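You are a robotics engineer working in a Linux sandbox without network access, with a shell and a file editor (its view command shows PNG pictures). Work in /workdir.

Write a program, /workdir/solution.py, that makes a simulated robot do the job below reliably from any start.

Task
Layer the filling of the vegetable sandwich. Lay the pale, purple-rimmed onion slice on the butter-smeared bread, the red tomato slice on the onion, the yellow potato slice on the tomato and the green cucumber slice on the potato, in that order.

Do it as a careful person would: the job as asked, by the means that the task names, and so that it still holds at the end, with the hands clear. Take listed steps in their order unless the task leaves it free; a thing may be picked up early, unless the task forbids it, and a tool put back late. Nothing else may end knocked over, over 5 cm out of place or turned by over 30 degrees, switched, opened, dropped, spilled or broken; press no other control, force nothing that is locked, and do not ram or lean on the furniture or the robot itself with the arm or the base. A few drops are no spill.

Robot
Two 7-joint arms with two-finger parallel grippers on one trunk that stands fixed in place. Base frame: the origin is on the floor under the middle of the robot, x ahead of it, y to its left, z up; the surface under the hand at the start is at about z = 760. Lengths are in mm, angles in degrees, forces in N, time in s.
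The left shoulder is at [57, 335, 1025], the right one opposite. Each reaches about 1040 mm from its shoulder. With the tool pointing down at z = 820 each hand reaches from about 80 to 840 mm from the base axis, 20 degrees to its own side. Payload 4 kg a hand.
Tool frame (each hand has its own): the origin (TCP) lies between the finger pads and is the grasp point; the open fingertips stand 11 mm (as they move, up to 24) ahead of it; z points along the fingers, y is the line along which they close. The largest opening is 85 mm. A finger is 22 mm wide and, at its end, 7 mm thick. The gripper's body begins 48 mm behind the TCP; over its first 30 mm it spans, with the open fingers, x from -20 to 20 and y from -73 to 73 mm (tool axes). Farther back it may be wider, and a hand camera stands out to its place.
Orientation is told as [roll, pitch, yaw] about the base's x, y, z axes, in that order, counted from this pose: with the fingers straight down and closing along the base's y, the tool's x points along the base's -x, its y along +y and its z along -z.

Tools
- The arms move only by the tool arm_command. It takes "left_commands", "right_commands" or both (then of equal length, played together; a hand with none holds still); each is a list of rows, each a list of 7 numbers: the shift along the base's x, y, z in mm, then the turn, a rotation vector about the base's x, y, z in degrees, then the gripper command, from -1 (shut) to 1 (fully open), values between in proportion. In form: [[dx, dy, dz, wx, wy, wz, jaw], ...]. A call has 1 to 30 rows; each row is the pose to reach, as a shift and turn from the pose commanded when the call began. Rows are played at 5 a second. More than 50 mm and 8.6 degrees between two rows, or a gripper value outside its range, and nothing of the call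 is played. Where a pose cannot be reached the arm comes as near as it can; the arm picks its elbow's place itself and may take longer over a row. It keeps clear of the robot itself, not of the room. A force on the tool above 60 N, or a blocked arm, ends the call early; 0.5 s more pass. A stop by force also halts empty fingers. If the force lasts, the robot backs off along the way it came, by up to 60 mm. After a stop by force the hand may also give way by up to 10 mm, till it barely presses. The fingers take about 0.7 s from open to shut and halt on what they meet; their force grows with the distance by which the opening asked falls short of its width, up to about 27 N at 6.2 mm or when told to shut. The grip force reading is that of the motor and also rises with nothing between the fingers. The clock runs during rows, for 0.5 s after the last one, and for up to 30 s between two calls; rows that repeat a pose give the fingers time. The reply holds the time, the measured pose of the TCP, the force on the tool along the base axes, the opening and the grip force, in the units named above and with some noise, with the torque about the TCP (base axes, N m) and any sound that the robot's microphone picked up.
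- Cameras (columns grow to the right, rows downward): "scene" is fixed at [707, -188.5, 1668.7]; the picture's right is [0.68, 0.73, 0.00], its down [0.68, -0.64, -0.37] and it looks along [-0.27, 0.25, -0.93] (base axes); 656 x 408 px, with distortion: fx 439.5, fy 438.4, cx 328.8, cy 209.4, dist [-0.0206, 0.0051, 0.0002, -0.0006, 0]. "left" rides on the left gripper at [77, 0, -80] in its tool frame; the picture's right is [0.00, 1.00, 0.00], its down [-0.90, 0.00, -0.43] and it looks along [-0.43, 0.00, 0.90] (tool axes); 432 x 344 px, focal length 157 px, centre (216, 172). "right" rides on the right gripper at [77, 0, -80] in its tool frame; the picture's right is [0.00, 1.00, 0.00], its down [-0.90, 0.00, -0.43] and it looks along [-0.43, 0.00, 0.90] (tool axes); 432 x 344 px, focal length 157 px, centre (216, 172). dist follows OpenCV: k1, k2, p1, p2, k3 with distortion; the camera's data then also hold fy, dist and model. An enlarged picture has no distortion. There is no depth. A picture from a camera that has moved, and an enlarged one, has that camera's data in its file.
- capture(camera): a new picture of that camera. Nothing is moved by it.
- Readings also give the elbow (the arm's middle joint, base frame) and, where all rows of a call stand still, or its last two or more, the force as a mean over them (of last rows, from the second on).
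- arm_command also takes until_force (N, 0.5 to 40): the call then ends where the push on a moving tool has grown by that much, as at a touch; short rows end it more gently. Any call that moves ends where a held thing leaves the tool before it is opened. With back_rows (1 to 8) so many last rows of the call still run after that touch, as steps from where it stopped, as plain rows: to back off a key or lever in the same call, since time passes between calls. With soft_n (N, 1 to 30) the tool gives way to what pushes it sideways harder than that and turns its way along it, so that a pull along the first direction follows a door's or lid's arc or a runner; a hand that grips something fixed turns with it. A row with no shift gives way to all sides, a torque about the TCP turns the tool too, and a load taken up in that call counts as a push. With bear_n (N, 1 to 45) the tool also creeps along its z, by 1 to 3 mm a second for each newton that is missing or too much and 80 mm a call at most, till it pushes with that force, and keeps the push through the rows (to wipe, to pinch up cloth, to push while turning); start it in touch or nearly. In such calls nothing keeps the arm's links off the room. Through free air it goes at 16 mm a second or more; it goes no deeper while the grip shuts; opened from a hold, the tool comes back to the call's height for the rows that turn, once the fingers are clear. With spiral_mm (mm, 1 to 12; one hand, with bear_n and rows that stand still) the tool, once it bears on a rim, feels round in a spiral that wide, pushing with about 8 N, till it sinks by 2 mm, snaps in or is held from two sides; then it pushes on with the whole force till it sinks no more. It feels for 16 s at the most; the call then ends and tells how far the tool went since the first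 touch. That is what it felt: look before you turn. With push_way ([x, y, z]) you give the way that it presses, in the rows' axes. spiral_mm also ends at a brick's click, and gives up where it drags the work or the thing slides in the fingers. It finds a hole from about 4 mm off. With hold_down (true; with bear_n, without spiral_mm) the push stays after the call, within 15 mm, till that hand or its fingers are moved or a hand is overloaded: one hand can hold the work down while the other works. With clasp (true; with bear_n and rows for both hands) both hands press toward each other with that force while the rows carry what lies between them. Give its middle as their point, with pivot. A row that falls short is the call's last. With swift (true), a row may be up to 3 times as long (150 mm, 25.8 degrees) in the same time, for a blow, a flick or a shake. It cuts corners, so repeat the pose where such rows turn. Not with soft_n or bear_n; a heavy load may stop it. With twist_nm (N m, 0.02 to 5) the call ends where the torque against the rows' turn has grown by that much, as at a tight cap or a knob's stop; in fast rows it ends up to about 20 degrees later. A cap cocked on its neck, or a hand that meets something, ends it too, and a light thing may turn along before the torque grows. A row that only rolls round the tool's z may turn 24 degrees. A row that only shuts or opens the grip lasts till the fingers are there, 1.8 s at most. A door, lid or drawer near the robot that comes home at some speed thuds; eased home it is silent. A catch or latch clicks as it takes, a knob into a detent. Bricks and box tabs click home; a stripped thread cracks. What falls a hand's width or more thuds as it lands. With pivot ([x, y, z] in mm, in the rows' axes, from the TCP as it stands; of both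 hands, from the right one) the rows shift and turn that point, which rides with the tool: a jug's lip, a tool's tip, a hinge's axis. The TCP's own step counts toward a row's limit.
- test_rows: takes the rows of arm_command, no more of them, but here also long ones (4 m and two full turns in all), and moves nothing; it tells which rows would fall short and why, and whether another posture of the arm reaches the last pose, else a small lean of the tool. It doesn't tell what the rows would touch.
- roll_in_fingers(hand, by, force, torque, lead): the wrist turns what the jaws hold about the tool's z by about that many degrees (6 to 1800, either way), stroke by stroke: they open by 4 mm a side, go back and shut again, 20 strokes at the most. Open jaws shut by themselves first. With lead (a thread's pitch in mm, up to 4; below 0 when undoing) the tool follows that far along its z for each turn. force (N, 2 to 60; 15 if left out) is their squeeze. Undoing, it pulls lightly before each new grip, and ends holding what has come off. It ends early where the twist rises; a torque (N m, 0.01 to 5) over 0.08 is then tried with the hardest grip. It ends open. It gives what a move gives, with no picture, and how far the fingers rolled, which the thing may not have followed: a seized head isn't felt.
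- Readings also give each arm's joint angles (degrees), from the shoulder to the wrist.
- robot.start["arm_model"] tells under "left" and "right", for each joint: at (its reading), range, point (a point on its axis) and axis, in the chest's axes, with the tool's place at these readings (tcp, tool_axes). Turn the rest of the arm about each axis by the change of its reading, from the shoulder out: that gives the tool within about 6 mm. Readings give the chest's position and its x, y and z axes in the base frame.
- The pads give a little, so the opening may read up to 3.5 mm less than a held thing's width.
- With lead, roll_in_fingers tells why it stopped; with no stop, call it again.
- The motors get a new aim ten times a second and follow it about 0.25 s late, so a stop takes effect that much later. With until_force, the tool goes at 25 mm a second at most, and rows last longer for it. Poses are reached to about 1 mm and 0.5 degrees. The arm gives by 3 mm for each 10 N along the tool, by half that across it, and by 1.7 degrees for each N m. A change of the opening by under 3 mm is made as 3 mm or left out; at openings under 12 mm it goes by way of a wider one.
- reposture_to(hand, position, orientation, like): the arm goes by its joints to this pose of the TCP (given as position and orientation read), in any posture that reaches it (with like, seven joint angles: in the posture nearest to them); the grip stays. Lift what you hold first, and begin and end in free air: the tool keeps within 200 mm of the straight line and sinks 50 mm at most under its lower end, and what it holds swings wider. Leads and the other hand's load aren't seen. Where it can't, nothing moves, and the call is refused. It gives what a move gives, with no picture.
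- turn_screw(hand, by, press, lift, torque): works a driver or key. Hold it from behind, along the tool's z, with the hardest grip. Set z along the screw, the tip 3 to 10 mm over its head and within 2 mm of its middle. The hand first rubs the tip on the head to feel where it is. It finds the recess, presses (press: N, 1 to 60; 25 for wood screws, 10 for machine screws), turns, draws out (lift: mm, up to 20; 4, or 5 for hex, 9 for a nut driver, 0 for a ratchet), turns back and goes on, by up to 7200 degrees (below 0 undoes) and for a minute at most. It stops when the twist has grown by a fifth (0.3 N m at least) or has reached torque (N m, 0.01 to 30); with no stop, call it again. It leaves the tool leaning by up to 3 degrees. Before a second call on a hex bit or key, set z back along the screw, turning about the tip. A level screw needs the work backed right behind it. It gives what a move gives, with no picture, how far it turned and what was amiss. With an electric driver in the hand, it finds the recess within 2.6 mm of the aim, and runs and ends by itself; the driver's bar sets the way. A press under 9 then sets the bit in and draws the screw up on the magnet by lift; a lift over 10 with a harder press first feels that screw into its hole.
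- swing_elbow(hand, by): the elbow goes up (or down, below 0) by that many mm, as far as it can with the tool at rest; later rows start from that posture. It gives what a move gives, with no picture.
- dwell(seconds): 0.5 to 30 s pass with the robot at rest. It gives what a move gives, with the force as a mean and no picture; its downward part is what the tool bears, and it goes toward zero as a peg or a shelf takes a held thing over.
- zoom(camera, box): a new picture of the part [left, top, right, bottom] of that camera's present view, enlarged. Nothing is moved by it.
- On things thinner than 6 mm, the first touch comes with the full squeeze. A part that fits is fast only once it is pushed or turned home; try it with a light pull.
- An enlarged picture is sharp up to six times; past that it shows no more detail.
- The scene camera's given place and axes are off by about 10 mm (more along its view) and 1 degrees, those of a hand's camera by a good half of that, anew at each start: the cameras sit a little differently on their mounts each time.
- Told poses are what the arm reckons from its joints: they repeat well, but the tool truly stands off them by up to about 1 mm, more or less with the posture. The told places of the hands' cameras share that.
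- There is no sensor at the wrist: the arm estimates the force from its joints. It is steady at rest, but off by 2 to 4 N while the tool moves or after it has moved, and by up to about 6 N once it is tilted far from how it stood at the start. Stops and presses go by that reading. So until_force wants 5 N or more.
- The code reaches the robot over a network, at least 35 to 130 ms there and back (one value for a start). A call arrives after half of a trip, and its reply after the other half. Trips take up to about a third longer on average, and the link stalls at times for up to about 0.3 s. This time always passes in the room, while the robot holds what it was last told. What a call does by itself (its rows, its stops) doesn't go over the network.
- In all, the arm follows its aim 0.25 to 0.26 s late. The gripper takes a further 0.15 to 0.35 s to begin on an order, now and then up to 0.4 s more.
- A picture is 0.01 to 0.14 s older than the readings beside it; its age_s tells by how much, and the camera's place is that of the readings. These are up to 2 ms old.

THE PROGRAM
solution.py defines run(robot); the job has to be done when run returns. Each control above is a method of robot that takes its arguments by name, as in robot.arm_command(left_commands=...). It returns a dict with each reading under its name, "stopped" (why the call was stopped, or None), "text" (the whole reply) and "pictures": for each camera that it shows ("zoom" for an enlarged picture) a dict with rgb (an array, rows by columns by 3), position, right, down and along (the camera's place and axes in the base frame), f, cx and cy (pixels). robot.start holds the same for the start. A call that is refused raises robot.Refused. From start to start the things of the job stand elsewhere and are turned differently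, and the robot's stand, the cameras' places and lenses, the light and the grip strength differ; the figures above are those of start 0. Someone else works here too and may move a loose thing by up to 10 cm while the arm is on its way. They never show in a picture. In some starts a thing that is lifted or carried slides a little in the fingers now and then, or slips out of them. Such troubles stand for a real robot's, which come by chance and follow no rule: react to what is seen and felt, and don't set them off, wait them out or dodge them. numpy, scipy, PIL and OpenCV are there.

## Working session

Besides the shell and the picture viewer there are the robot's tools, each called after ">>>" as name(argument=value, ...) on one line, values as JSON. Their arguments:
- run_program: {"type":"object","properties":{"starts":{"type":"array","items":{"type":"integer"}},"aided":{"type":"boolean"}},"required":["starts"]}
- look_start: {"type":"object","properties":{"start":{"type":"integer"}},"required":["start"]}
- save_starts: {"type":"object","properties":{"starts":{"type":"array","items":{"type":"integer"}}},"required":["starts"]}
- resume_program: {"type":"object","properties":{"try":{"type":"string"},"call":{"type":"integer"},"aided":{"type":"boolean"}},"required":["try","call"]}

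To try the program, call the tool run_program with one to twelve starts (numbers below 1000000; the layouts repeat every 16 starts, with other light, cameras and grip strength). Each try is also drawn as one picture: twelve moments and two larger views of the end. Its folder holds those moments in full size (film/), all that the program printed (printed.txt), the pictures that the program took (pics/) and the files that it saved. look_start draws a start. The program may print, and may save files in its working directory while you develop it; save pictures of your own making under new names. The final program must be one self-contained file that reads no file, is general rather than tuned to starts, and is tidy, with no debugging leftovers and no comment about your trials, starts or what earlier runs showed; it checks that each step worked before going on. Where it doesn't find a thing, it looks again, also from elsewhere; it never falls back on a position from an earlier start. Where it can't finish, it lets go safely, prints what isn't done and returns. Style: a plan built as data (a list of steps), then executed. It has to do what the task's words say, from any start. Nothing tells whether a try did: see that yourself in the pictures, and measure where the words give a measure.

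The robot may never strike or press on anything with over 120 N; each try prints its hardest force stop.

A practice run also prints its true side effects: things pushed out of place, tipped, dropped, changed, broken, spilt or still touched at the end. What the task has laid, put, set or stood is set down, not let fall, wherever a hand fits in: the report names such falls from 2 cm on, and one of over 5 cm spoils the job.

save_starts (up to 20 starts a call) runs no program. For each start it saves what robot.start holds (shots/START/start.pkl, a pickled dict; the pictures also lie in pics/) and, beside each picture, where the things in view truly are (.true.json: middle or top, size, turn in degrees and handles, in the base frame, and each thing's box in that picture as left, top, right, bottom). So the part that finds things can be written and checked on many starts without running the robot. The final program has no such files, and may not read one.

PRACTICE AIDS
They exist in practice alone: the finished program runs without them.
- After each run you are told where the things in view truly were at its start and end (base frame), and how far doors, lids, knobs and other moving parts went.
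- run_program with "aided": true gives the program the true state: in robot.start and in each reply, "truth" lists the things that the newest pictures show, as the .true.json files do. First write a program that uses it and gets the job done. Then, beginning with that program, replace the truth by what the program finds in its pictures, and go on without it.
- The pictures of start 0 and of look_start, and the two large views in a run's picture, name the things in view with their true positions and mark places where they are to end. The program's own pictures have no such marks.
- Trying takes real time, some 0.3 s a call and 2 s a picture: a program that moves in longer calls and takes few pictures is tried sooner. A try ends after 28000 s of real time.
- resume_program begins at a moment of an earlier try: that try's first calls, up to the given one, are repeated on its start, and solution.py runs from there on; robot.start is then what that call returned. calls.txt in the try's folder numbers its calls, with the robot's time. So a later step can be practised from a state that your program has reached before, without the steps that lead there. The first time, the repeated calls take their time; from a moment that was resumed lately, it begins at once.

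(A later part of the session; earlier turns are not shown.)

```bash
cd /workdir && cat build.sh && wc -l src/*.py && cat src/a_head.py src/b_see.py
```

```text
#!/bin/bash
cd /workdir
case "$1" in
 final) cat src/*.py > solution.py;;
 faults) cat src/*.py dev/log.py dev/layouts.py dev/plan.py dev/faults.py > solution.py;;
 *) cat src/*.py dev/log.py > solution.py;;
esac
python3 -m py_compile solution.py && wc -l solution.py
   27 src/a_head.py
  459 src/b_see.py
  184 src/c_arm.py
  568 src/d_job.py
 1238 total
"""Layer the filling of a vegetable sandwich: onion, tomato, potato, cucumber on buttered bread.

Lengths are in mm, angles in degrees, forces in N; places are in the robot's base frame.
"""
from collections import Counter, namedtuple
from copy import copy
from itertools import product

import cv2
import numpy as np
from scipy import ndimage
from scipy.optimize import least_squares
from scipy.spatial.transform import Rotation

# radius and oval: mean and swing of the outline; tint: log(R/G), log(B/G) of the cut face.
Kind = namedtuple("Kind", "radius oval thickness tint spread")
SLICES = {
    "onion": Kind(23.5, 1.0, 7.0, (0.09, 0.0), (0.05, 0.05)),
    "tomato": Kind(24.9, 1.0, 8.0, (1.0, -0.4), (0.2, 0.18)),
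    "potato": Kind(22.4, 2.3, 8.0, (0.1, -0.26), (0.05, 0.09)),
    "cucumber": Kind(18.6, 0.6, 6.0, (-0.04, -0.26), (0.05, 0.1)),
}
LAYERS = ["bread", "onion", "tomato", "potato", "cucumber"]
TABLE_Z = 760.0
BREAD_HEIGHT, PLATE_HEIGHT = 32.0, 20.0
UP = np.array([0.0, 0.0, 1.0])


# ---------------------------------------------------------------- pictures

def log_colour(rgb):
    """Brightness and two tints per pixel; the tints hardly change in shadow."""
    r, g, b = np.moveaxis(np.log(rgb.astype(np.float32) + 4), -1, 0)
    return np.dstack([(r + g + b) / 3, r - g, b - g])


class Camera:
    """One camera's colour cast, judged by the grey floor and the wooden table, and how it sits off its told place."""

    FLOOR_TINT, WOOD_TINT = (-0.033, 0.025), (0.748, -0.285)

    def __init__(self, picture):
        colour = log_colour(picture["rgb"]).reshape(-1, 3)
        light, red, blue = colour.T
        grey = (np.abs(colour[:, 1:]).max(1) < 0.35) & (light > 4.15) & (light < 5.4)
        floor = grey & (blue - red > np.percentile((blue - red)[grey], 60)) if grey.any() else grey
        wood = (red > 0.5) & (red < 1.15) & (light > 3.5) & (blue < -0.05)
        casts = [np.median(colour[mask, 1:], 0) - tint
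                 for mask, tint in ((floor, self.FLOOR_TINT), (wood, self.WOOD_TINT)) if mask.sum() > 500]
        self.cast = np.float32([0, *np.mean(casts or [(0, 0)], 0)])
        self.mount = np.zeros(6)


class View:
    """A picture together with the geometry of the camera that took it."""

    def __init__(self, picture, camera):
        self.picture, self.camera = picture, camera
        self.colour = log_colour(picture["rgb"]) - camera.cast
        self.told_axes = np.array([picture[k] for k in ("right", "down", "along")], float).T

    @property
    def origin(self):
        return np.asarray(self.picture["position"]) + self.told_axes @ self.camera.mount[:3]

    def tilted(self, tilt, pivot):
        """The same view in a frame turned about pivot, so that a slice with this tilt lies level in it."""
        view = copy(self)
        view.picture = dict(self.picture, position=turned(self.picture["position"], tilt.inv(), pivot))
        view.told_axes = tilt.inv().as_matrix() @ self.told_axes
        return view

    def project(self, points):
        p = self.picture
        axes = self.told_axes @ Rotation.from_rotvec(self.camera.mount[3:], degrees=True).as_matrix()
        local = (points - self.origin) @ axes
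        depth = np.maximum(local[..., 2], 1.0)
        x, y = np.clip(local[..., 0] / depth, -3, 3), np.clip(local[..., 1] / depth, -3, 3)
        if p.get("dist") is not None:
            k1, k2, p1, p2, k3 = p["dist"]
            r2 = x * x + y * y
            gain = 1 + r2 * (k1 + r2 * (k2 + r2 * k3))
            x, y = (x * gain + 2 * p1 * x * y + p2 * (r2 + 2 * x * x),
                    y * gain + p1 * (r2 + 2 * y * y) + 2 * p2 * x * y)
        return np.stack([p["cx"] + p["f"] * x, p["cy"] + p.get("fy", p["f"]) * y], -1)

    def faces(self, place):
        """Whether a level face at this place is seen steeply enough to make out its outline."""
        sight = self.origin - place
        return sight[2] > 0.35 * np.linalg.norm(sight)

    def sample(self, points):
        """The colours at a 2-D array of points, and which of them are in the picture."""
        strips = np.array_split(points, 1 + points.size // 100000)
        uv = np.concatenate([(self.project(strip) - 0.5).astype(np.float32) for strip in strips])
        rows, columns = self.colour.shape[:2]
        inside = (uv >= 0).all(-1) & (uv[..., 0] <= columns - 1) & (uv[..., 1] <= rows - 1)
        return cv2.remap(self.colour, uv, None, cv2.INTER_LINEAR, borderMode=cv2.BORDER_REPLICATE), inside


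def turned(point, turn, pivot):
    return pivot + turn.apply(point - pivot)


def level_grid(centre, half, step):
    """Points of a level square; rows run along y, columns along x."""
    ticks = np.arange(-round(half / step), round(half / step) + 1) * step
    x, y = np.meshgrid(centre[0] + ticks, centre[1] + ticks)
    return np.dstack([x, y, np.full_like(x, centre[2])])


def disc(radius):
    ticks = np.arange(-int(radius), int(radius) + 1)
    return (np.hypot(*np.meshgrid(ticks, ticks)) <= radius).astype(np.uint8)


def disc_mean(image, radius):
    kernel = disc(radius).astype(np.float32)
    return cv2.filter2D(image.astype(np.float32), -1, kernel / kernel.sum())


def peaks(score, spacing, least, count):
    """Indices of the best local maxima, best first."""
    found = np.argwhere((score >= ndimage.maximum_filter(score, spacing)) & (score > least))
    return [tuple(i) for i in sorted(found, key=lambda i: -score[tuple(i)])[:count]]


# ---------------------------------------------------------------- slices

ANGLES = np.linspace(0, 2 * np.pi, 72, endpoint=False)
RAYS = np.stack([np.cos(ANGLES), np.sin(ANGLES), 0 * ANGLES], -1)
HARMONICS = np.stack([np.ones_like(ANGLES)] + [f(n * ANGLES) for n in (1, 2, 3, 4) for f in (np.cos, np.sin)], -1)
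EDGE_WEIGHTS = np.array([0.8, 1.3, 1.3], np.float32)

# centre: middle of the top face; rim: its edge, from the centre; support: share of the edge seen.
Outline = namedtuple("Outline", "centre rim support tint lopsided")


def likeness(name, tint):
    """From 0 to 1. Glare bleaches a cut face, so paler shades of its tint count for a part."""
    kind = SLICES[name]
    own = np.float32(kind.tint)
    white = np.float32([0.08, 0.0])
    best = 0.0
    for share, weight in ((1.0, 1.0), (0.7, 0.8), (0.45, 0.65), (0.25, 0.55), (0.1, 0.5), (0.0, 0.4)):
        spread = 0.05 + (np.float32(kind.spread) - 0.05) * share
        misfit = (tint - white - (own - white) * share) / spread
        best = np.maximum(best, weight * np.exp(-0.25 * (misfit ** 2).sum(-1)))
    return best


def wall_shift(view, centre, thickness):
    """How far a slice's lower edge shows beside its upper one, in the plane of its top."""
    sight = view.origin - centre
    return sight * [1, 1, 0] * thickness / (sight[2] + thickness)


def round_things(view, name, centre, half, step, count=1):
    """Places within a level square where the picture shows a slice's outline: (score, centre, radii)."""
    kind = SLICES[name]
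    margin = int((kind.radius + kind.oval + 14) / step)
    points = level_grid(centre, half + margin * step, step)
    colour, inside = view.sample(points)
    face = disc_mean(likeness(name, cv2.blur(colour, (3, 3))[..., 1:]) * inside, 0.85 * kind.radius / step)
    gy, gx = np.gradient(cv2.GaussianBlur(colour * EDGE_WEIGHTS, (0, 0), 0.9), axis=(0, 1))
    size = len(points) - 2 * margin
    core = np.s_[margin:margin + size, margin:margin + size]
    wall = wall_shift(view, centre, kind.thickness) if half < 150 else np.zeros(3)
    chosen = slice(None, None, 3)
    edges = []
    for c, s, _ in RAYS[chosen][:12].tolist():
        edge = np.linalg.norm(gx * c + gy * s, axis=-1) - 0.7 * np.linalg.norm(gy * c - gx * s, axis=-1)
        edge = cv2.dilate(np.maximum(edge, 0) * inside, disc(max(1.5, 1.2 / step)))
        edges.append(cv2.GaussianBlur(edge / (edge + 0.05), (0, 0), 0.8))

    def seen_at(k, offset):
        j, i = margin + np.clip(np.round(offset[:2] / step).astype(int), -margin, margin)
        return edges[k % 12][i:i + size, j:j + size]

    turns = np.radians(np.arange(0, 180, 22.5))
    shapes = [kind.radius + kind.oval * np.cos(2 * (ANGLES - turn)) for turn in turns]
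    if step > 1.5:
        shapes = [np.full_like(ANGLES, kind.radius)]
    scores = np.zeros((len(shapes), size, size), np.float32)
    for score, radii in zip(scores, shapes):
        total = 0.0
        for k, (ray, radius) in enumerate(zip(RAYS[chosen], radii[chosen])):
            score += seen_at(k, ray * radius)
            total += 1
            if ray @ wall > 1.5:
                score += 0.6 * seen_at(k, ray * radius + wall)
                total += 0.6
        score /= total
    best = scores.max(0) * np.sqrt(np.maximum(face[core], 0))
    return [(float(best[i]), points[core][i].copy(), shapes[scores[(slice(None), *i)].argmax()])
            for i in peaks(best, int(30 / step), 0.2, count)]


def lopsidedness(face):
    """How much brighter one side of a face is than its mean; the face is sampled along RAYS."""
    return float(np.linalg.norm(face[..., 0].mean(1) @ RAYS) * 2 / len(RAYS))


def standing_out(view, centre, radius):
    """Up to 1: slices are evenly bright, and brighter than the wood round them; shadows and spoons are not."""
    colour, _ = view.sample(centre + RAYS[:, None] * radius * np.array([0.3, 0.5, 0.7, 1.4, 1.6])[:, None])
    face, around = colour[:, :3], colour[:, 3:]
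    evenness = np.clip(1.15 - 1.5 * lopsidedness(face), 0.6, 1.0)
    wood = around[around[..., 1] > 0.4]
    if len(wood) < 0.6 * len(RAYS):
        return float(evenness)
    return float(evenness * np.clip(0.7 + 1.5 * (face[..., 0].mean() - np.median(wood[:, 0])), 0.5, 1.0))


def trace(view, name, centre, radii):
    """Draw a rough outline onto the edge of the slice's top face."""
    kind = SLICES[name]
    offsets = np.arange(-6, 14, 0.2)
    prior = np.diag([0.3, 0.0, 0.0, 0.3, 0.3, 1.5, 1.5, 3.0, 3.0])
    nominal = np.eye(9)[0] * kind.radius
    for reach in (2.0, 1.5, 1.0, 0.8):
        colour, inside = view.sample(centre + RAYS[:, None] * (radii[:, None] + offsets)[..., None])
        colour = ndimage.gaussian_filter1d(colour * EDGE_WEIGHTS, 0.3, axis=0, mode="wrap")
        slope = ndimage.gaussian_filter1d(colour, 2.0, axis=1, order=1)
        edge = np.linalg.norm(slope, axis=-1) * inside
        edge = edge / (edge + 0.025)
        departure = np.linalg.norm(colour - colour[:, offsets < -3.5].mean(1, keepdims=True), axis=-1)
        leaving = ndimage.gaussian_filter1d(departure, 2.0, axis=1, order=1) > 0
        upper = ndimage.gaussian_filter1d(edge * np.where(leaving, 1.0, 0.4), 0.7, axis=0, mode="wrap")
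        walls = np.maximum(RAYS @ wall_shift(view, centre, kind.thickness), 0)
        lower = np.array([np.interp(offsets + w, offsets, e) for w, e in zip(walls, edge)])
        picks = ((upper + 0.6 * lower) * np.exp(-0.125 * (offsets / reach) ** 2)).argmax(1)
        strength = upper[np.arange(len(picks)), picks]
        found, weight = radii + offsets[picks], strength
        for _ in range(4):
            terms = np.linalg.solve(HARMONICS.T * weight @ HARMONICS + prior + 1e-3 * np.eye(9),
                                    HARMONICS.T * weight @ found + prior @ nominal)
            error = found - HARMONICS @ terms
            weight = strength / (1 + (error / 0.5) ** 2)
        centre = centre + [terms[1], terms[2], 0]
        terms[1:3] = 0
        radii = HARMONICS @ terms
    face, _ = view.sample(centre + RAYS[:, None] * np.outer(radii, np.linspace(0.3, 0.85, 12))[..., None])
    support = np.mean((np.abs(error) < 0.9) & (strength > 0.45))
    return Outline(centre, RAYS * radii[:, None], support, np.median(face[..., 1:], (0, 1)), lopsidedness(face))


def find_slice(view, name, near, half, heights=()):
    """The slice's outline within half of near, at its height or one of the others; None if it isn't there."""
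    origin, candidates = view.origin, []
    for height in (near[2], *heights):
        centre = origin + (near - origin) * (height - origin[2]) / (near[2] - origin[2])
        candidates += round_things(view, name, centre, half, 0.8 if half < 40 else 1.2)
    for score, centre, radii in sorted(candidates, key=lambda c: -c[0]):
        outline = trace(view, name, centre, radii)
        size = mean_radius(outline.rim) / SLICES[name].radius
        if score > 0.35 and outline.support > 0.74 and 0.87 < size < 1.13 and likeness(name, outline.tint) > 0.2:
            return outline
    return None


def mean_radius(rim):
    return float(np.linalg.norm(rim, axis=1).mean())


def width_along(rim, direction):
    return float(np.ptp(rim @ direction))


def gradient_of(views, outlines, centre):
    """A slice's rise per mm along x and y, from how its outline changes between views."""
    slants = np.array([(v.origin - centre) * [1, 1, 0] / (v.origin - centre)[2] for v in views])
    radii = np.array([np.linalg.norm(o.rim, axis=1) for o in outlines])
    rim = RAYS[:, :2] * radii.mean(0)[:, None]
    effect = np.vstack([-(RAYS @ slant)[:, None] * rim for slant in slants - slants.mean(0)])
    return np.linalg.lstsq(effect, (radii - radii.mean(0)).ravel(), rcond=None)[0]


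# ---------------------------------------------------------------- bread

CRUMB_TINT = np.float32([0.01, -0.07])


def bread_parts(colour):
    """Masks of crumb, butter and crust."""
    red, blue = colour[..., 1], colour[..., 2]
    pale = (red > -0.055) & (red < 0.13) & (colour[..., 0] > 3.5)
    crumb = pale & (blue >= -0.15) & ((blue < -0.02) | (colour[..., 0] > 5.45))
    return crumb, pale & (blue < -0.15), (red > 0.13) & (blue < -0.55 * red - 0.08)


def bread_leads(view, centre, half, step=3.0):
    """Places that look like bread with butter in its middle: (score, place)."""
    points = level_grid(centre, half, step)
    colour, inside = view.sample(points)
    crumb, butter, _ = (mask & inside for mask in bread_parts(colour))
    butter_share = disc_mean(butter, 30 / step)
    score = (disc_mean(crumb | butter, 45 / step) * np.clip(disc_mean(crumb, 45 / step) / 0.5, 0, 1)
             * np.clip(butter_share / 0.12, 0, 1) * np.clip((0.9 - butter_share) / 0.3, 0, 1))
    score = cv2.GaussianBlur(score, (0, 0), 8 / step)
    return [(float(score[i]), points[i].copy()) for i in peaks(score, int(100 / step), 0.25, 3)]


def find_bread(view, near, half, covered=False, step=0.8):
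    """The middle of the butter-smeared face within half of near, at the height of near; or None."""
    points = level_grid(near, half + 75, step)
    colour, inside = view.sample(points)
    colour = cv2.GaussianBlur(colour, (0, 0), 1.0)
    white = inside & (np.linalg.norm(points - near, axis=-1) < 45) & (np.abs(colour[..., 1:] - CRUMB_TINT).max(-1) < 0.09)
    if white.sum() * step ** 2 > 1000:
        colour[..., 1:] += CRUMB_TINT - np.median(colour[white][:, 1:], 0)
    crumb, butter, crust = (mask & inside for mask in bread_parts(colour))
    face = ndimage.binary_fill_holes(ndimage.binary_opening(crumb | butter, disc(2 / step)))
    face = cv2.morphologyEx(face.astype(np.uint8), cv2.MORPH_OPEN, disc(7 / step))
    labels, count = ndimage.label(face)
    for label in range(1, count + 1):
        region = labels == label
        if not 6000 < region.sum() * step ** 2 < 14000:
            continue
        border = region & ~ndimage.binary_erosion(region)
        crusted = cv2.dilate(crust.astype(np.uint8), disc(5 / step))[border].mean()
        if crusted > 0.4 and (covered or 0.03 < butter[region].mean() < 0.5):
            return points[region].mean(0)
    return None


def match_smear(model, centre, view, near, half, step=0.4):
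    """Where, at the height of near, view shows the smear that the model view shows round centre; or None."""
    def smear(source, middle, size):
        yellow = source.sample(level_grid(middle, size, step))[0][..., 2]
        yellow = np.clip(yellow, -0.45, 0.0)
        return cv2.GaussianBlur(yellow, (0, 0), 1.5) - cv2.GaussianBlur(yellow, (0, 0), 12)

    score = cv2.matchTemplate(smear(view, near, 28 + half), smear(model, centre, 28), cv2.TM_CCOEFF_NORMED)
    _, best, _, (j, i) = cv2.minMaxLoc(score)
    if best < 0.55 or min(i, j) == 0 or max(i, j) == len(score) - 1:
        return None
    fine = [0.5 * (a - c) / (a - 2 * b + c) for a, b, c in (score[i, j - 1:j + 2], score[i - 1:i + 2, j])]
    return near + np.append((np.array([j, i]) + fine - (len(score) - 1) / 2) * step, 0)


# ---------------------------------------------------------------- several views

# centre: middle of the top face; rim: its edge, from the centre; gradient: its rise along x and y;
# misfit: grows as the outlines disagree or have gaps.
Slice = namedtuple("Slice", "centre rim gradient outlines misfit")


def triangulate(views, places):
    """The point nearest to the lines of sight through places, and its largest distance from one."""
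    rays = [(p - v.origin) / np.linalg.norm(p - v.origin) for v, p in zip(views, places)]
    across = [np.eye(3) - np.outer(ray, ray) for ray in rays]
    point = np.linalg.solve(sum(across), sum(a @ p for a, p in zip(across, places)))
    return point, max(np.linalg.norm(a @ (point - p)) for a, p in zip(across, places))


def fit_mount(camera, views, places):
    """Correct a hand camera's mount so that its views of one point agree. Returns the point and the miss."""
    pixels = [v.project(p) for v, p in zip(views, places)]
    scales = [np.linalg.norm(p - v.origin) / v.picture["f"] for v, p in zip(views, places)]

    def misses(unknowns):
        camera.mount = unknowns[:6]
        return np.concatenate([(v.project(unknowns[6:]) - uv) * s for v, uv, s in zip(views, pixels, scales)])

    def residuals(unknowns):
        return np.concatenate([misses(unknowns) / 0.35, unknowns[:3] / 4.0, unknowns[3:6] / 0.45])

    solution = least_squares(residuals, np.append(camera.mount, np.mean(places, 0))).x
    return solution[6:], np.abs(misses(solution)).max()


def tilt_of(gradient):
    """The turn that gives a level face this rise along x and y."""
    slope = max(np.linalg.norm(gradient), 1e-9)
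    return Rotation.from_rotvec(np.array([gradient[1], -gradient[0], 0.0]) * np.arctan(slope) / slope)


TILTS = [tilt_of(np.tan(np.radians(slope)) * ray) for slope, every in ((0, 72), (22, 9), (42, 6), (60, 6))
         for ray in RAYS[::every, :2]]


def tilted_leads(views, name, near, half):
    """How well a slice at each of the TILTS explains the views, best first: (score, place, tilt)."""
    leads = []
    for tilt in TILTS:
        frames = [frame for view in views for frame in [view.tilted(tilt, near)] if frame.faces(near)]
        seen = [(frame, *found[:2]) for frame in frames for found in round_things(frame, name, near, half, 1.3)]
        if len(seen) >= 2:
            frames, scores, places = zip(*seen)
            place, miss = triangulate(frames, places)
            leads.append((sum(scores) / len(views) - 0.02 * miss, turned(place, tilt, near), tilt))
    return sorted(leads, key=lambda lead: -lead[0])


def fit_slice(views, name, place, tilt, rounds):
    """Refine a slice's place and tilt by its outlines. None if fewer than two views show it."""
    for half in [8] + [4] * (rounds - 1):
        frames = [frame for view in views for frame in [view.tilted(tilt, place)] if frame.faces(place)]
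        seen = [(frame, outline) for frame in frames for outline in [find_slice(frame, name, place, half)] if outline]
        if len(seen) < 2:
            return None
        frames, outlines = zip(*seen)
        centre, miss = triangulate(frames, [o.centre for o in outlines])
        place, rim = turned(centre, tilt, place), tilt.apply(np.mean([o.rim for o in outlines], 0))
        normal = (tilt * tilt_of(gradient_of(frames, outlines, centre))).apply(UP)
        gradient = -normal[:2] / normal[2]
        tilt = tilt_of(gradient)
    return Slice(place, rim, gradient, outlines, miss + 4 * (1 - sum(o.support for o in outlines) / len(views)))


def fit_tilted_slice(views, name, near):
    """A slice that leans on something near a place, or None."""
    for half in (24, 10):
        leads = tilted_leads(views, name, near, half)
        if not leads:
            return None
        near = leads[0][1]
    fits = [fit_slice(views, name, place, tilt, 5) for score, place, tilt in leads[:3] if score > 0.55]
    return min(filter(None, fits), key=lambda fit: fit.misfit, default=None)


def convex_fill(mask):
    filled = np.zeros(mask.shape, np.uint8)
    if mask.any():
        cv2.fillConvexPoly(filled, cv2.convexHull(cv2.findNonZero(mask.astype(np.uint8))), 1)
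    return filled


class HeightMap:
    """An upper bound on what stands on the table: space is free where a camera saw wood through it."""

    STEP, HALF, APRON, BOWL, TALLEST = 4.0, 800.0, 70.0, 45.0, 215.0

    def __init__(self, views, table):
        self.table = table
        self.points = level_grid((600.0, 0.0, table), self.HALF, self.STEP)
        woods, slants = map(np.array, zip(*(self.wood(view) for view in views)))
        # The table's apron and legs are wooden too; they drop out of what is wood both at and under its top.
        seen = np.max([wood & self.at_level(view.origin, wood, -self.APRON) for view, wood in zip(views, woods)], 0)
        seen = cv2.morphologyEx(seen, cv2.MORPH_OPEN, disc(5)) > 0
        labels, _ = ndimage.label(cv2.dilate(seen.astype(np.uint8), disc(12)))
        top = convex_fill(seen & (labels == 1 + np.argmax(np.bincount(labels[seen], minlength=2)[1:])))
        self.heights = np.full(seen.shape, self.TALLEST, np.float32)
        for view, wood in zip(views, woods):
            self.carve(view.origin, cv2.erode(wood, disc(5)) & top)
        # Steel walls mirror the wood and rims overhang it, so the steepest views decide what is bare table.
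        steepest = slants.min(0)
        bare = np.any(woods & (slants < np.maximum(steepest + 0.1, 0.45)), 0)
        self.heights = np.where(steepest < 0.9, np.maximum(self.heights, self.BOWL) * ~bare, self.heights)
        before_table = convex_fill(top | (self.points[..., 0] < 0)) > cv2.erode(top, disc(7))
        self.heights[before_table] = 0

    def wood(self, view):
        """Where a hand's view shows wood, and its slant there; that is infinite where the hand may be in the way."""
        colour, inside = view.sample(self.points)
        light, red, blue = np.moveaxis(colour, -1, 0)
        above_hand = inside & (view.project(self.points)[..., 1] < view.picture["cy"] + 0.15 * view.picture["f"])
        wood = ((above_hand | inside & (light > 3.5) & (red > 0.5)) & (red > 0.28) & (red < 1.15)
                & (blue < 0.05 - 0.2 * red) & (blue > -0.15 - 0.5 * red))
        wood = cv2.morphologyEx(wood.astype(np.uint8), cv2.MORPH_OPEN, disc(1))
        slant = np.linalg.norm((self.points - view.origin)[..., :2], axis=-1) / (view.origin[2] - self.table)
        return cv2.morphologyEx(wood, cv2.MORPH_CLOSE, disc(2.3)), np.where(above_hand, slant, np.inf)

    def at_level(self, origin, mask, level):
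        """Where the lines of sight to a mask on the table cross another level."""
        x, y = (origin[:2] - self.points[0, 0, :2]) / self.STEP
        gain = 1 - level / (origin[2] - self.table)
        warp = np.float32([[gain, 0, x * (1 - gain)], [0, gain, y * (1 - gain)]])
        return cv2.warpAffine(mask, warp, mask.shape, flags=cv2.INTER_NEAREST)

    def carve(self, origin, free):
        for level in np.arange(0, min(self.TALLEST, origin[2] - self.table - 40), 6.0):
            clear = self.at_level(origin, free, level) > 0
            self.heights[clear] = np.minimum(self.heights[clear], level)

    def stamp(self, centre, radius, height):
        self.heights[np.linalg.norm((self.points - centre)[..., :2], axis=-1) < radius] = height

    def overlap(self, points, margin):
        """How deep each point lies in things grown sideways by margin; far below zero over bare table."""
        ticks = np.argwhere(disc(margin / self.STEP)) - int(margin / self.STEP)
        cells = np.round((points[:, 1::-1] - self.points[0, 0, 1::-1]) / self.STEP).astype(int)
        cells = np.clip(cells[:, None] + ticks, 0, len(self.heights) - 1)
        heights = self.heights[cells[..., 0], cells[..., 1]].max(1)
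        return np.where(heights > 0, self.table + heights - points[:, 2], -1e3)
```

```bash
cd /workdir && cat src/c_arm.py
```

```text
# ---------------------------------------------------------------- arms

# heading: where the camera side of the hand points; lean: how far the fingers tilt that way.
Pose = namedtuple("Pose", "position heading lean")
FINGERS_DOWN = np.diag([-1.0, 1.0, -1.0])
FULL_OPENING = 85.0
WRIST_BEHIND_TCP, WRIST_REACH = 309.5, 720.0
CONTACT_FORCE = 0.28
OUT_OF_REACH = "the pose is out of its reach"


def tool_axes(heading, lean):
    return Rotation.from_euler("yz", [lean, heading - 180], degrees=True).as_matrix() @ FINGERS_DOWN


def turn_between(axes, goal):
    return Rotation.from_matrix(goal @ axes.T).as_rotvec(degrees=True)


def level_direction(heading):
    return np.array([np.cos(np.radians(heading)), np.sin(np.radians(heading)), 0.0])


def level_distance(a, b):
    return float(np.linalg.norm((a - b)[:2]))


def shifted(pose, shift):
    return pose._replace(position=pose.position + shift)


def at_height(pose, z):
    return shifted(pose, (z - pose.position[2]) * UP)


def between(start, goal, step):
    """Poses after start up to goal, at most step mm and 7 degrees apart."""
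    turn = np.hypot(goal.heading - start.heading, goal.lean - start.lean)
    count = int(np.ceil(max(np.linalg.norm(goal.position - start.position) / step, turn / 7.0, 1)))
    return [Pose(*(a + (b - a) * k / count for a, b in zip(start, goal))) for k in range(1, count + 1)]


def fingertip(opening):
    """How far the fingertips stand ahead of the TCP: they swing forward as they close."""
    return np.sqrt(57.5 ** 2 - (opening / 2 - 5.7) ** 2) - 33.0


def hand_points(pose, opening):
    """Points on the outside of a held slice, the fingers, knuckles, body, camera and wrist."""
    tip, gap = fingertip(opening), opening / 2
    blocks = [((-22, 22), (10,), tip), ((-11, 0, 11), (gap + 1, gap + 8), tip), ((-11, 11), (gap + 14,), tip - 25),
              ((-18, 18), (gap + 15, gap + 32), tip - 45), ((-38, 0, 38), (0, 40, 65), -55),
              ((55, 80, 105), (0, 28), -62), ((-48, 0, 48), (0, 48), -140)]
    points = [(x, side * y, z) for xs, ys, z in blocks for x in xs for y in ys for side in (-1, 1)]
    return pose.position + np.array(points) @ tool_axes(pose.heading, pose.lean).T


class Arm:
    """One arm with its gripper and its camera."""

    def __init__(self, robot, side):
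        self.robot, self.side, self.reply = robot, side, robot.start
        self.outward = 1 if side == "left" else -1
        self.opening, self.calibrated = FULL_OPENING, False
        model = robot.start["arm_model"][side]
        self.shoulder = np.add(robot.start["chest position"], model["point"][1])
        position, axes = self.measured()
        unwound = self.radial(position) + model["at"][6] * np.sign(model["axis"][6][2])
        heading = np.degrees(np.arctan2(axes[1, 0], axes[0, 0]))
        self.pose = Pose(position, unwound + (heading - unwound + 180) % 360 - 180, 0.0)
        self.lens = robot.start["pictures"][side]
        self.camera = Camera(self.lens)
        self.camera_at = (self.lens["position"] - position) @ axes
        self.camera_axes = axes.T @ np.array([self.lens[k] for k in ("right", "down", "along")]).T

    def reading(self, name):
        return self.reply[f"{self.side}_{name}"]

    def measured(self):
        turn = Rotation.from_euler("xyz", self.reading("orientation"), degrees=True)
        return np.array(self.reading("position"), float), turn.as_matrix() @ FINGERS_DOWN

    def radial(self, place):
        """The heading from the shoulder to a place: the middle of the wrist's range there."""
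        x, y, _ = place - self.shoulder
        return np.degrees(np.arctan2(y, x))

    def reaches(self, pose):
        wrist = pose.position - WRIST_BEHIND_TCP * tool_axes(pose.heading, pose.lean)[:, 2]
        return np.linalg.norm(wrist - self.shoulder) < WRIST_REACH

    def tangled(self):
        """Whether the shoulder or the wrist has flipped over, which leaves the arm little range."""
        angles = self.reading("joint angles")
        return min(angles[1], angles[5]) < 0

    def leaned_to_reach(self, pose_at, least=0.0):
        """The pose that pose_at gives for the least lean within reach, or None."""
        return next((p for p in map(pose_at, np.arange(least, 46.0)) if self.reaches(p)), None)

    def command(self, rows, **options):
        jaw = float(np.clip(2 * self.opening / FULL_OPENING - 1, -1, 1))
        rows = [[*map(float, row), jaw] for row in rows]
        self.reply = self.robot.arm_command(**{f"{self.side}_commands": rows}, **options)
        return self.reply["stopped"]

    def note_pose(self, meant):
        """Take over the measured pose, with its heading wound as the meant one is. True if it is that pose."""
        position, axes = self.measured()
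        heading = np.degrees(np.arctan2(-axes[0, 1], axes[1, 1])) + 180
        heading = meant.heading + (heading - meant.heading + 180) % 360 - 180
        self.pose = Pose(position, heading, np.degrees(np.arcsin(axes[2, 0])))
        askew = np.linalg.norm(turn_between(axes, tool_axes(meant.heading, meant.lean)))
        if askew < 3:
            self.pose = meant._replace(position=position)
        return askew < 3 and np.linalg.norm(position - meant.position) < 8

    def rows_to(self, poses):
        position, axes = self.measured()
        rows = np.array([[*(p.position - position), *turn_between(axes, tool_axes(p.heading, p.lean))] for p in poses])
        lead_in = int(max(np.linalg.norm(rows[0, :3]) / 48, np.linalg.norm(rows[0, 3:]) / 8.4))
        return [rows[0] * k / (lead_in + 1) for k in range(1, lead_in + 1)] + list(rows)

    def follow(self, poses, **options):
        """Pass through poses. Returns why the arm did not get to the last one, or None."""
        for first in range(0, len(poses), 20):
            part = poses[first:first + 20]
            stopped = self.command(self.rows_to(part), **options)
            if not self.note_pose(part[0 if stopped else -1]) or stopped:
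                return stopped or OUT_OF_REACH
        return None

    def reposture(self, pose):
        """Go to a pose in free air by the joints, into the posture with the elbow above and the wrist unwound."""
        turn = Rotation.from_matrix(tool_axes(pose.heading, pose.lean) @ FINGERS_DOWN)
        self.reply = self.robot.reposture_to(
            hand=self.side, position=pose.position.tolist(), orientation=turn.as_euler("xyz", degrees=True).tolist(),
            like=[float(-self.outward * self.radial(pose.position)), 20.0, 0.0, 85.0, 0.0, 60.0, 0.0])
        self.note_pose(pose)

    def move(self, goal, step=35.0, **options):
        return self.follow(between(self.pose, goal, step) + [goal], **options)

    def set_opening(self, opening):
        self.opening = min(opening, FULL_OPENING)
        return self.command([np.zeros(6)] * 3)

    def grip_force(self):
        """The mean of several readings; more of them where the first ones hint at a touch."""
        forces = [self.reading("finger_force")]
        while len(forces) < (10 if np.mean(forces) > CONTACT_FORCE / 2 else 3):
            self.reply = self.robot.dwell(seconds=0.5)
            forces.append(self.reading("finger_force"))
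        return float(np.mean(forces))

    def pinch(self, width, least_force):
        """Close on something soft by half a millimetre at a time, till the first touch. False if there is none.

        The jaws make no step under 3 mm, so each step goes by way of a wider opening.
        """
        for opening in np.arange(width + 3.0, width - 5.0, -0.5):
            if self.opening < opening + 3.3:
                self.set_opening(self.opening + 3.1)
            self.set_opening(opening)
            if self.grip_force() > least_force:
                return True
        return False

    def capture(self):
        return View(self.robot.capture(camera=self.side)["pictures"][self.side], self.camera)

    def zoom(self, places, half):
        """An enlarged picture of the level squares round some places."""
        position, axes = self.measured()
        right, down, along = (axes @ self.camera_axes).T
        here = dict(self.lens, position=position + axes @ self.camera_at, right=right, down=down, along=along)
        pixels = View(here, self.camera).project(np.array([level_grid(p, half, half) for p in places])).reshape(-1, 2)
        size = np.array(self.lens["rgb"].shape[1::-1])
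        low = np.clip(np.floor(pixels.min(0)), 0, size - 40)
        high = np.clip(np.ceil(pixels.max(0)), low + 40, size)
        reply = self.robot.zoom(camera=self.side, box=[int(v) for v in (*low, *high)])
        return View(reply["pictures"]["zoom"], self.camera)
```

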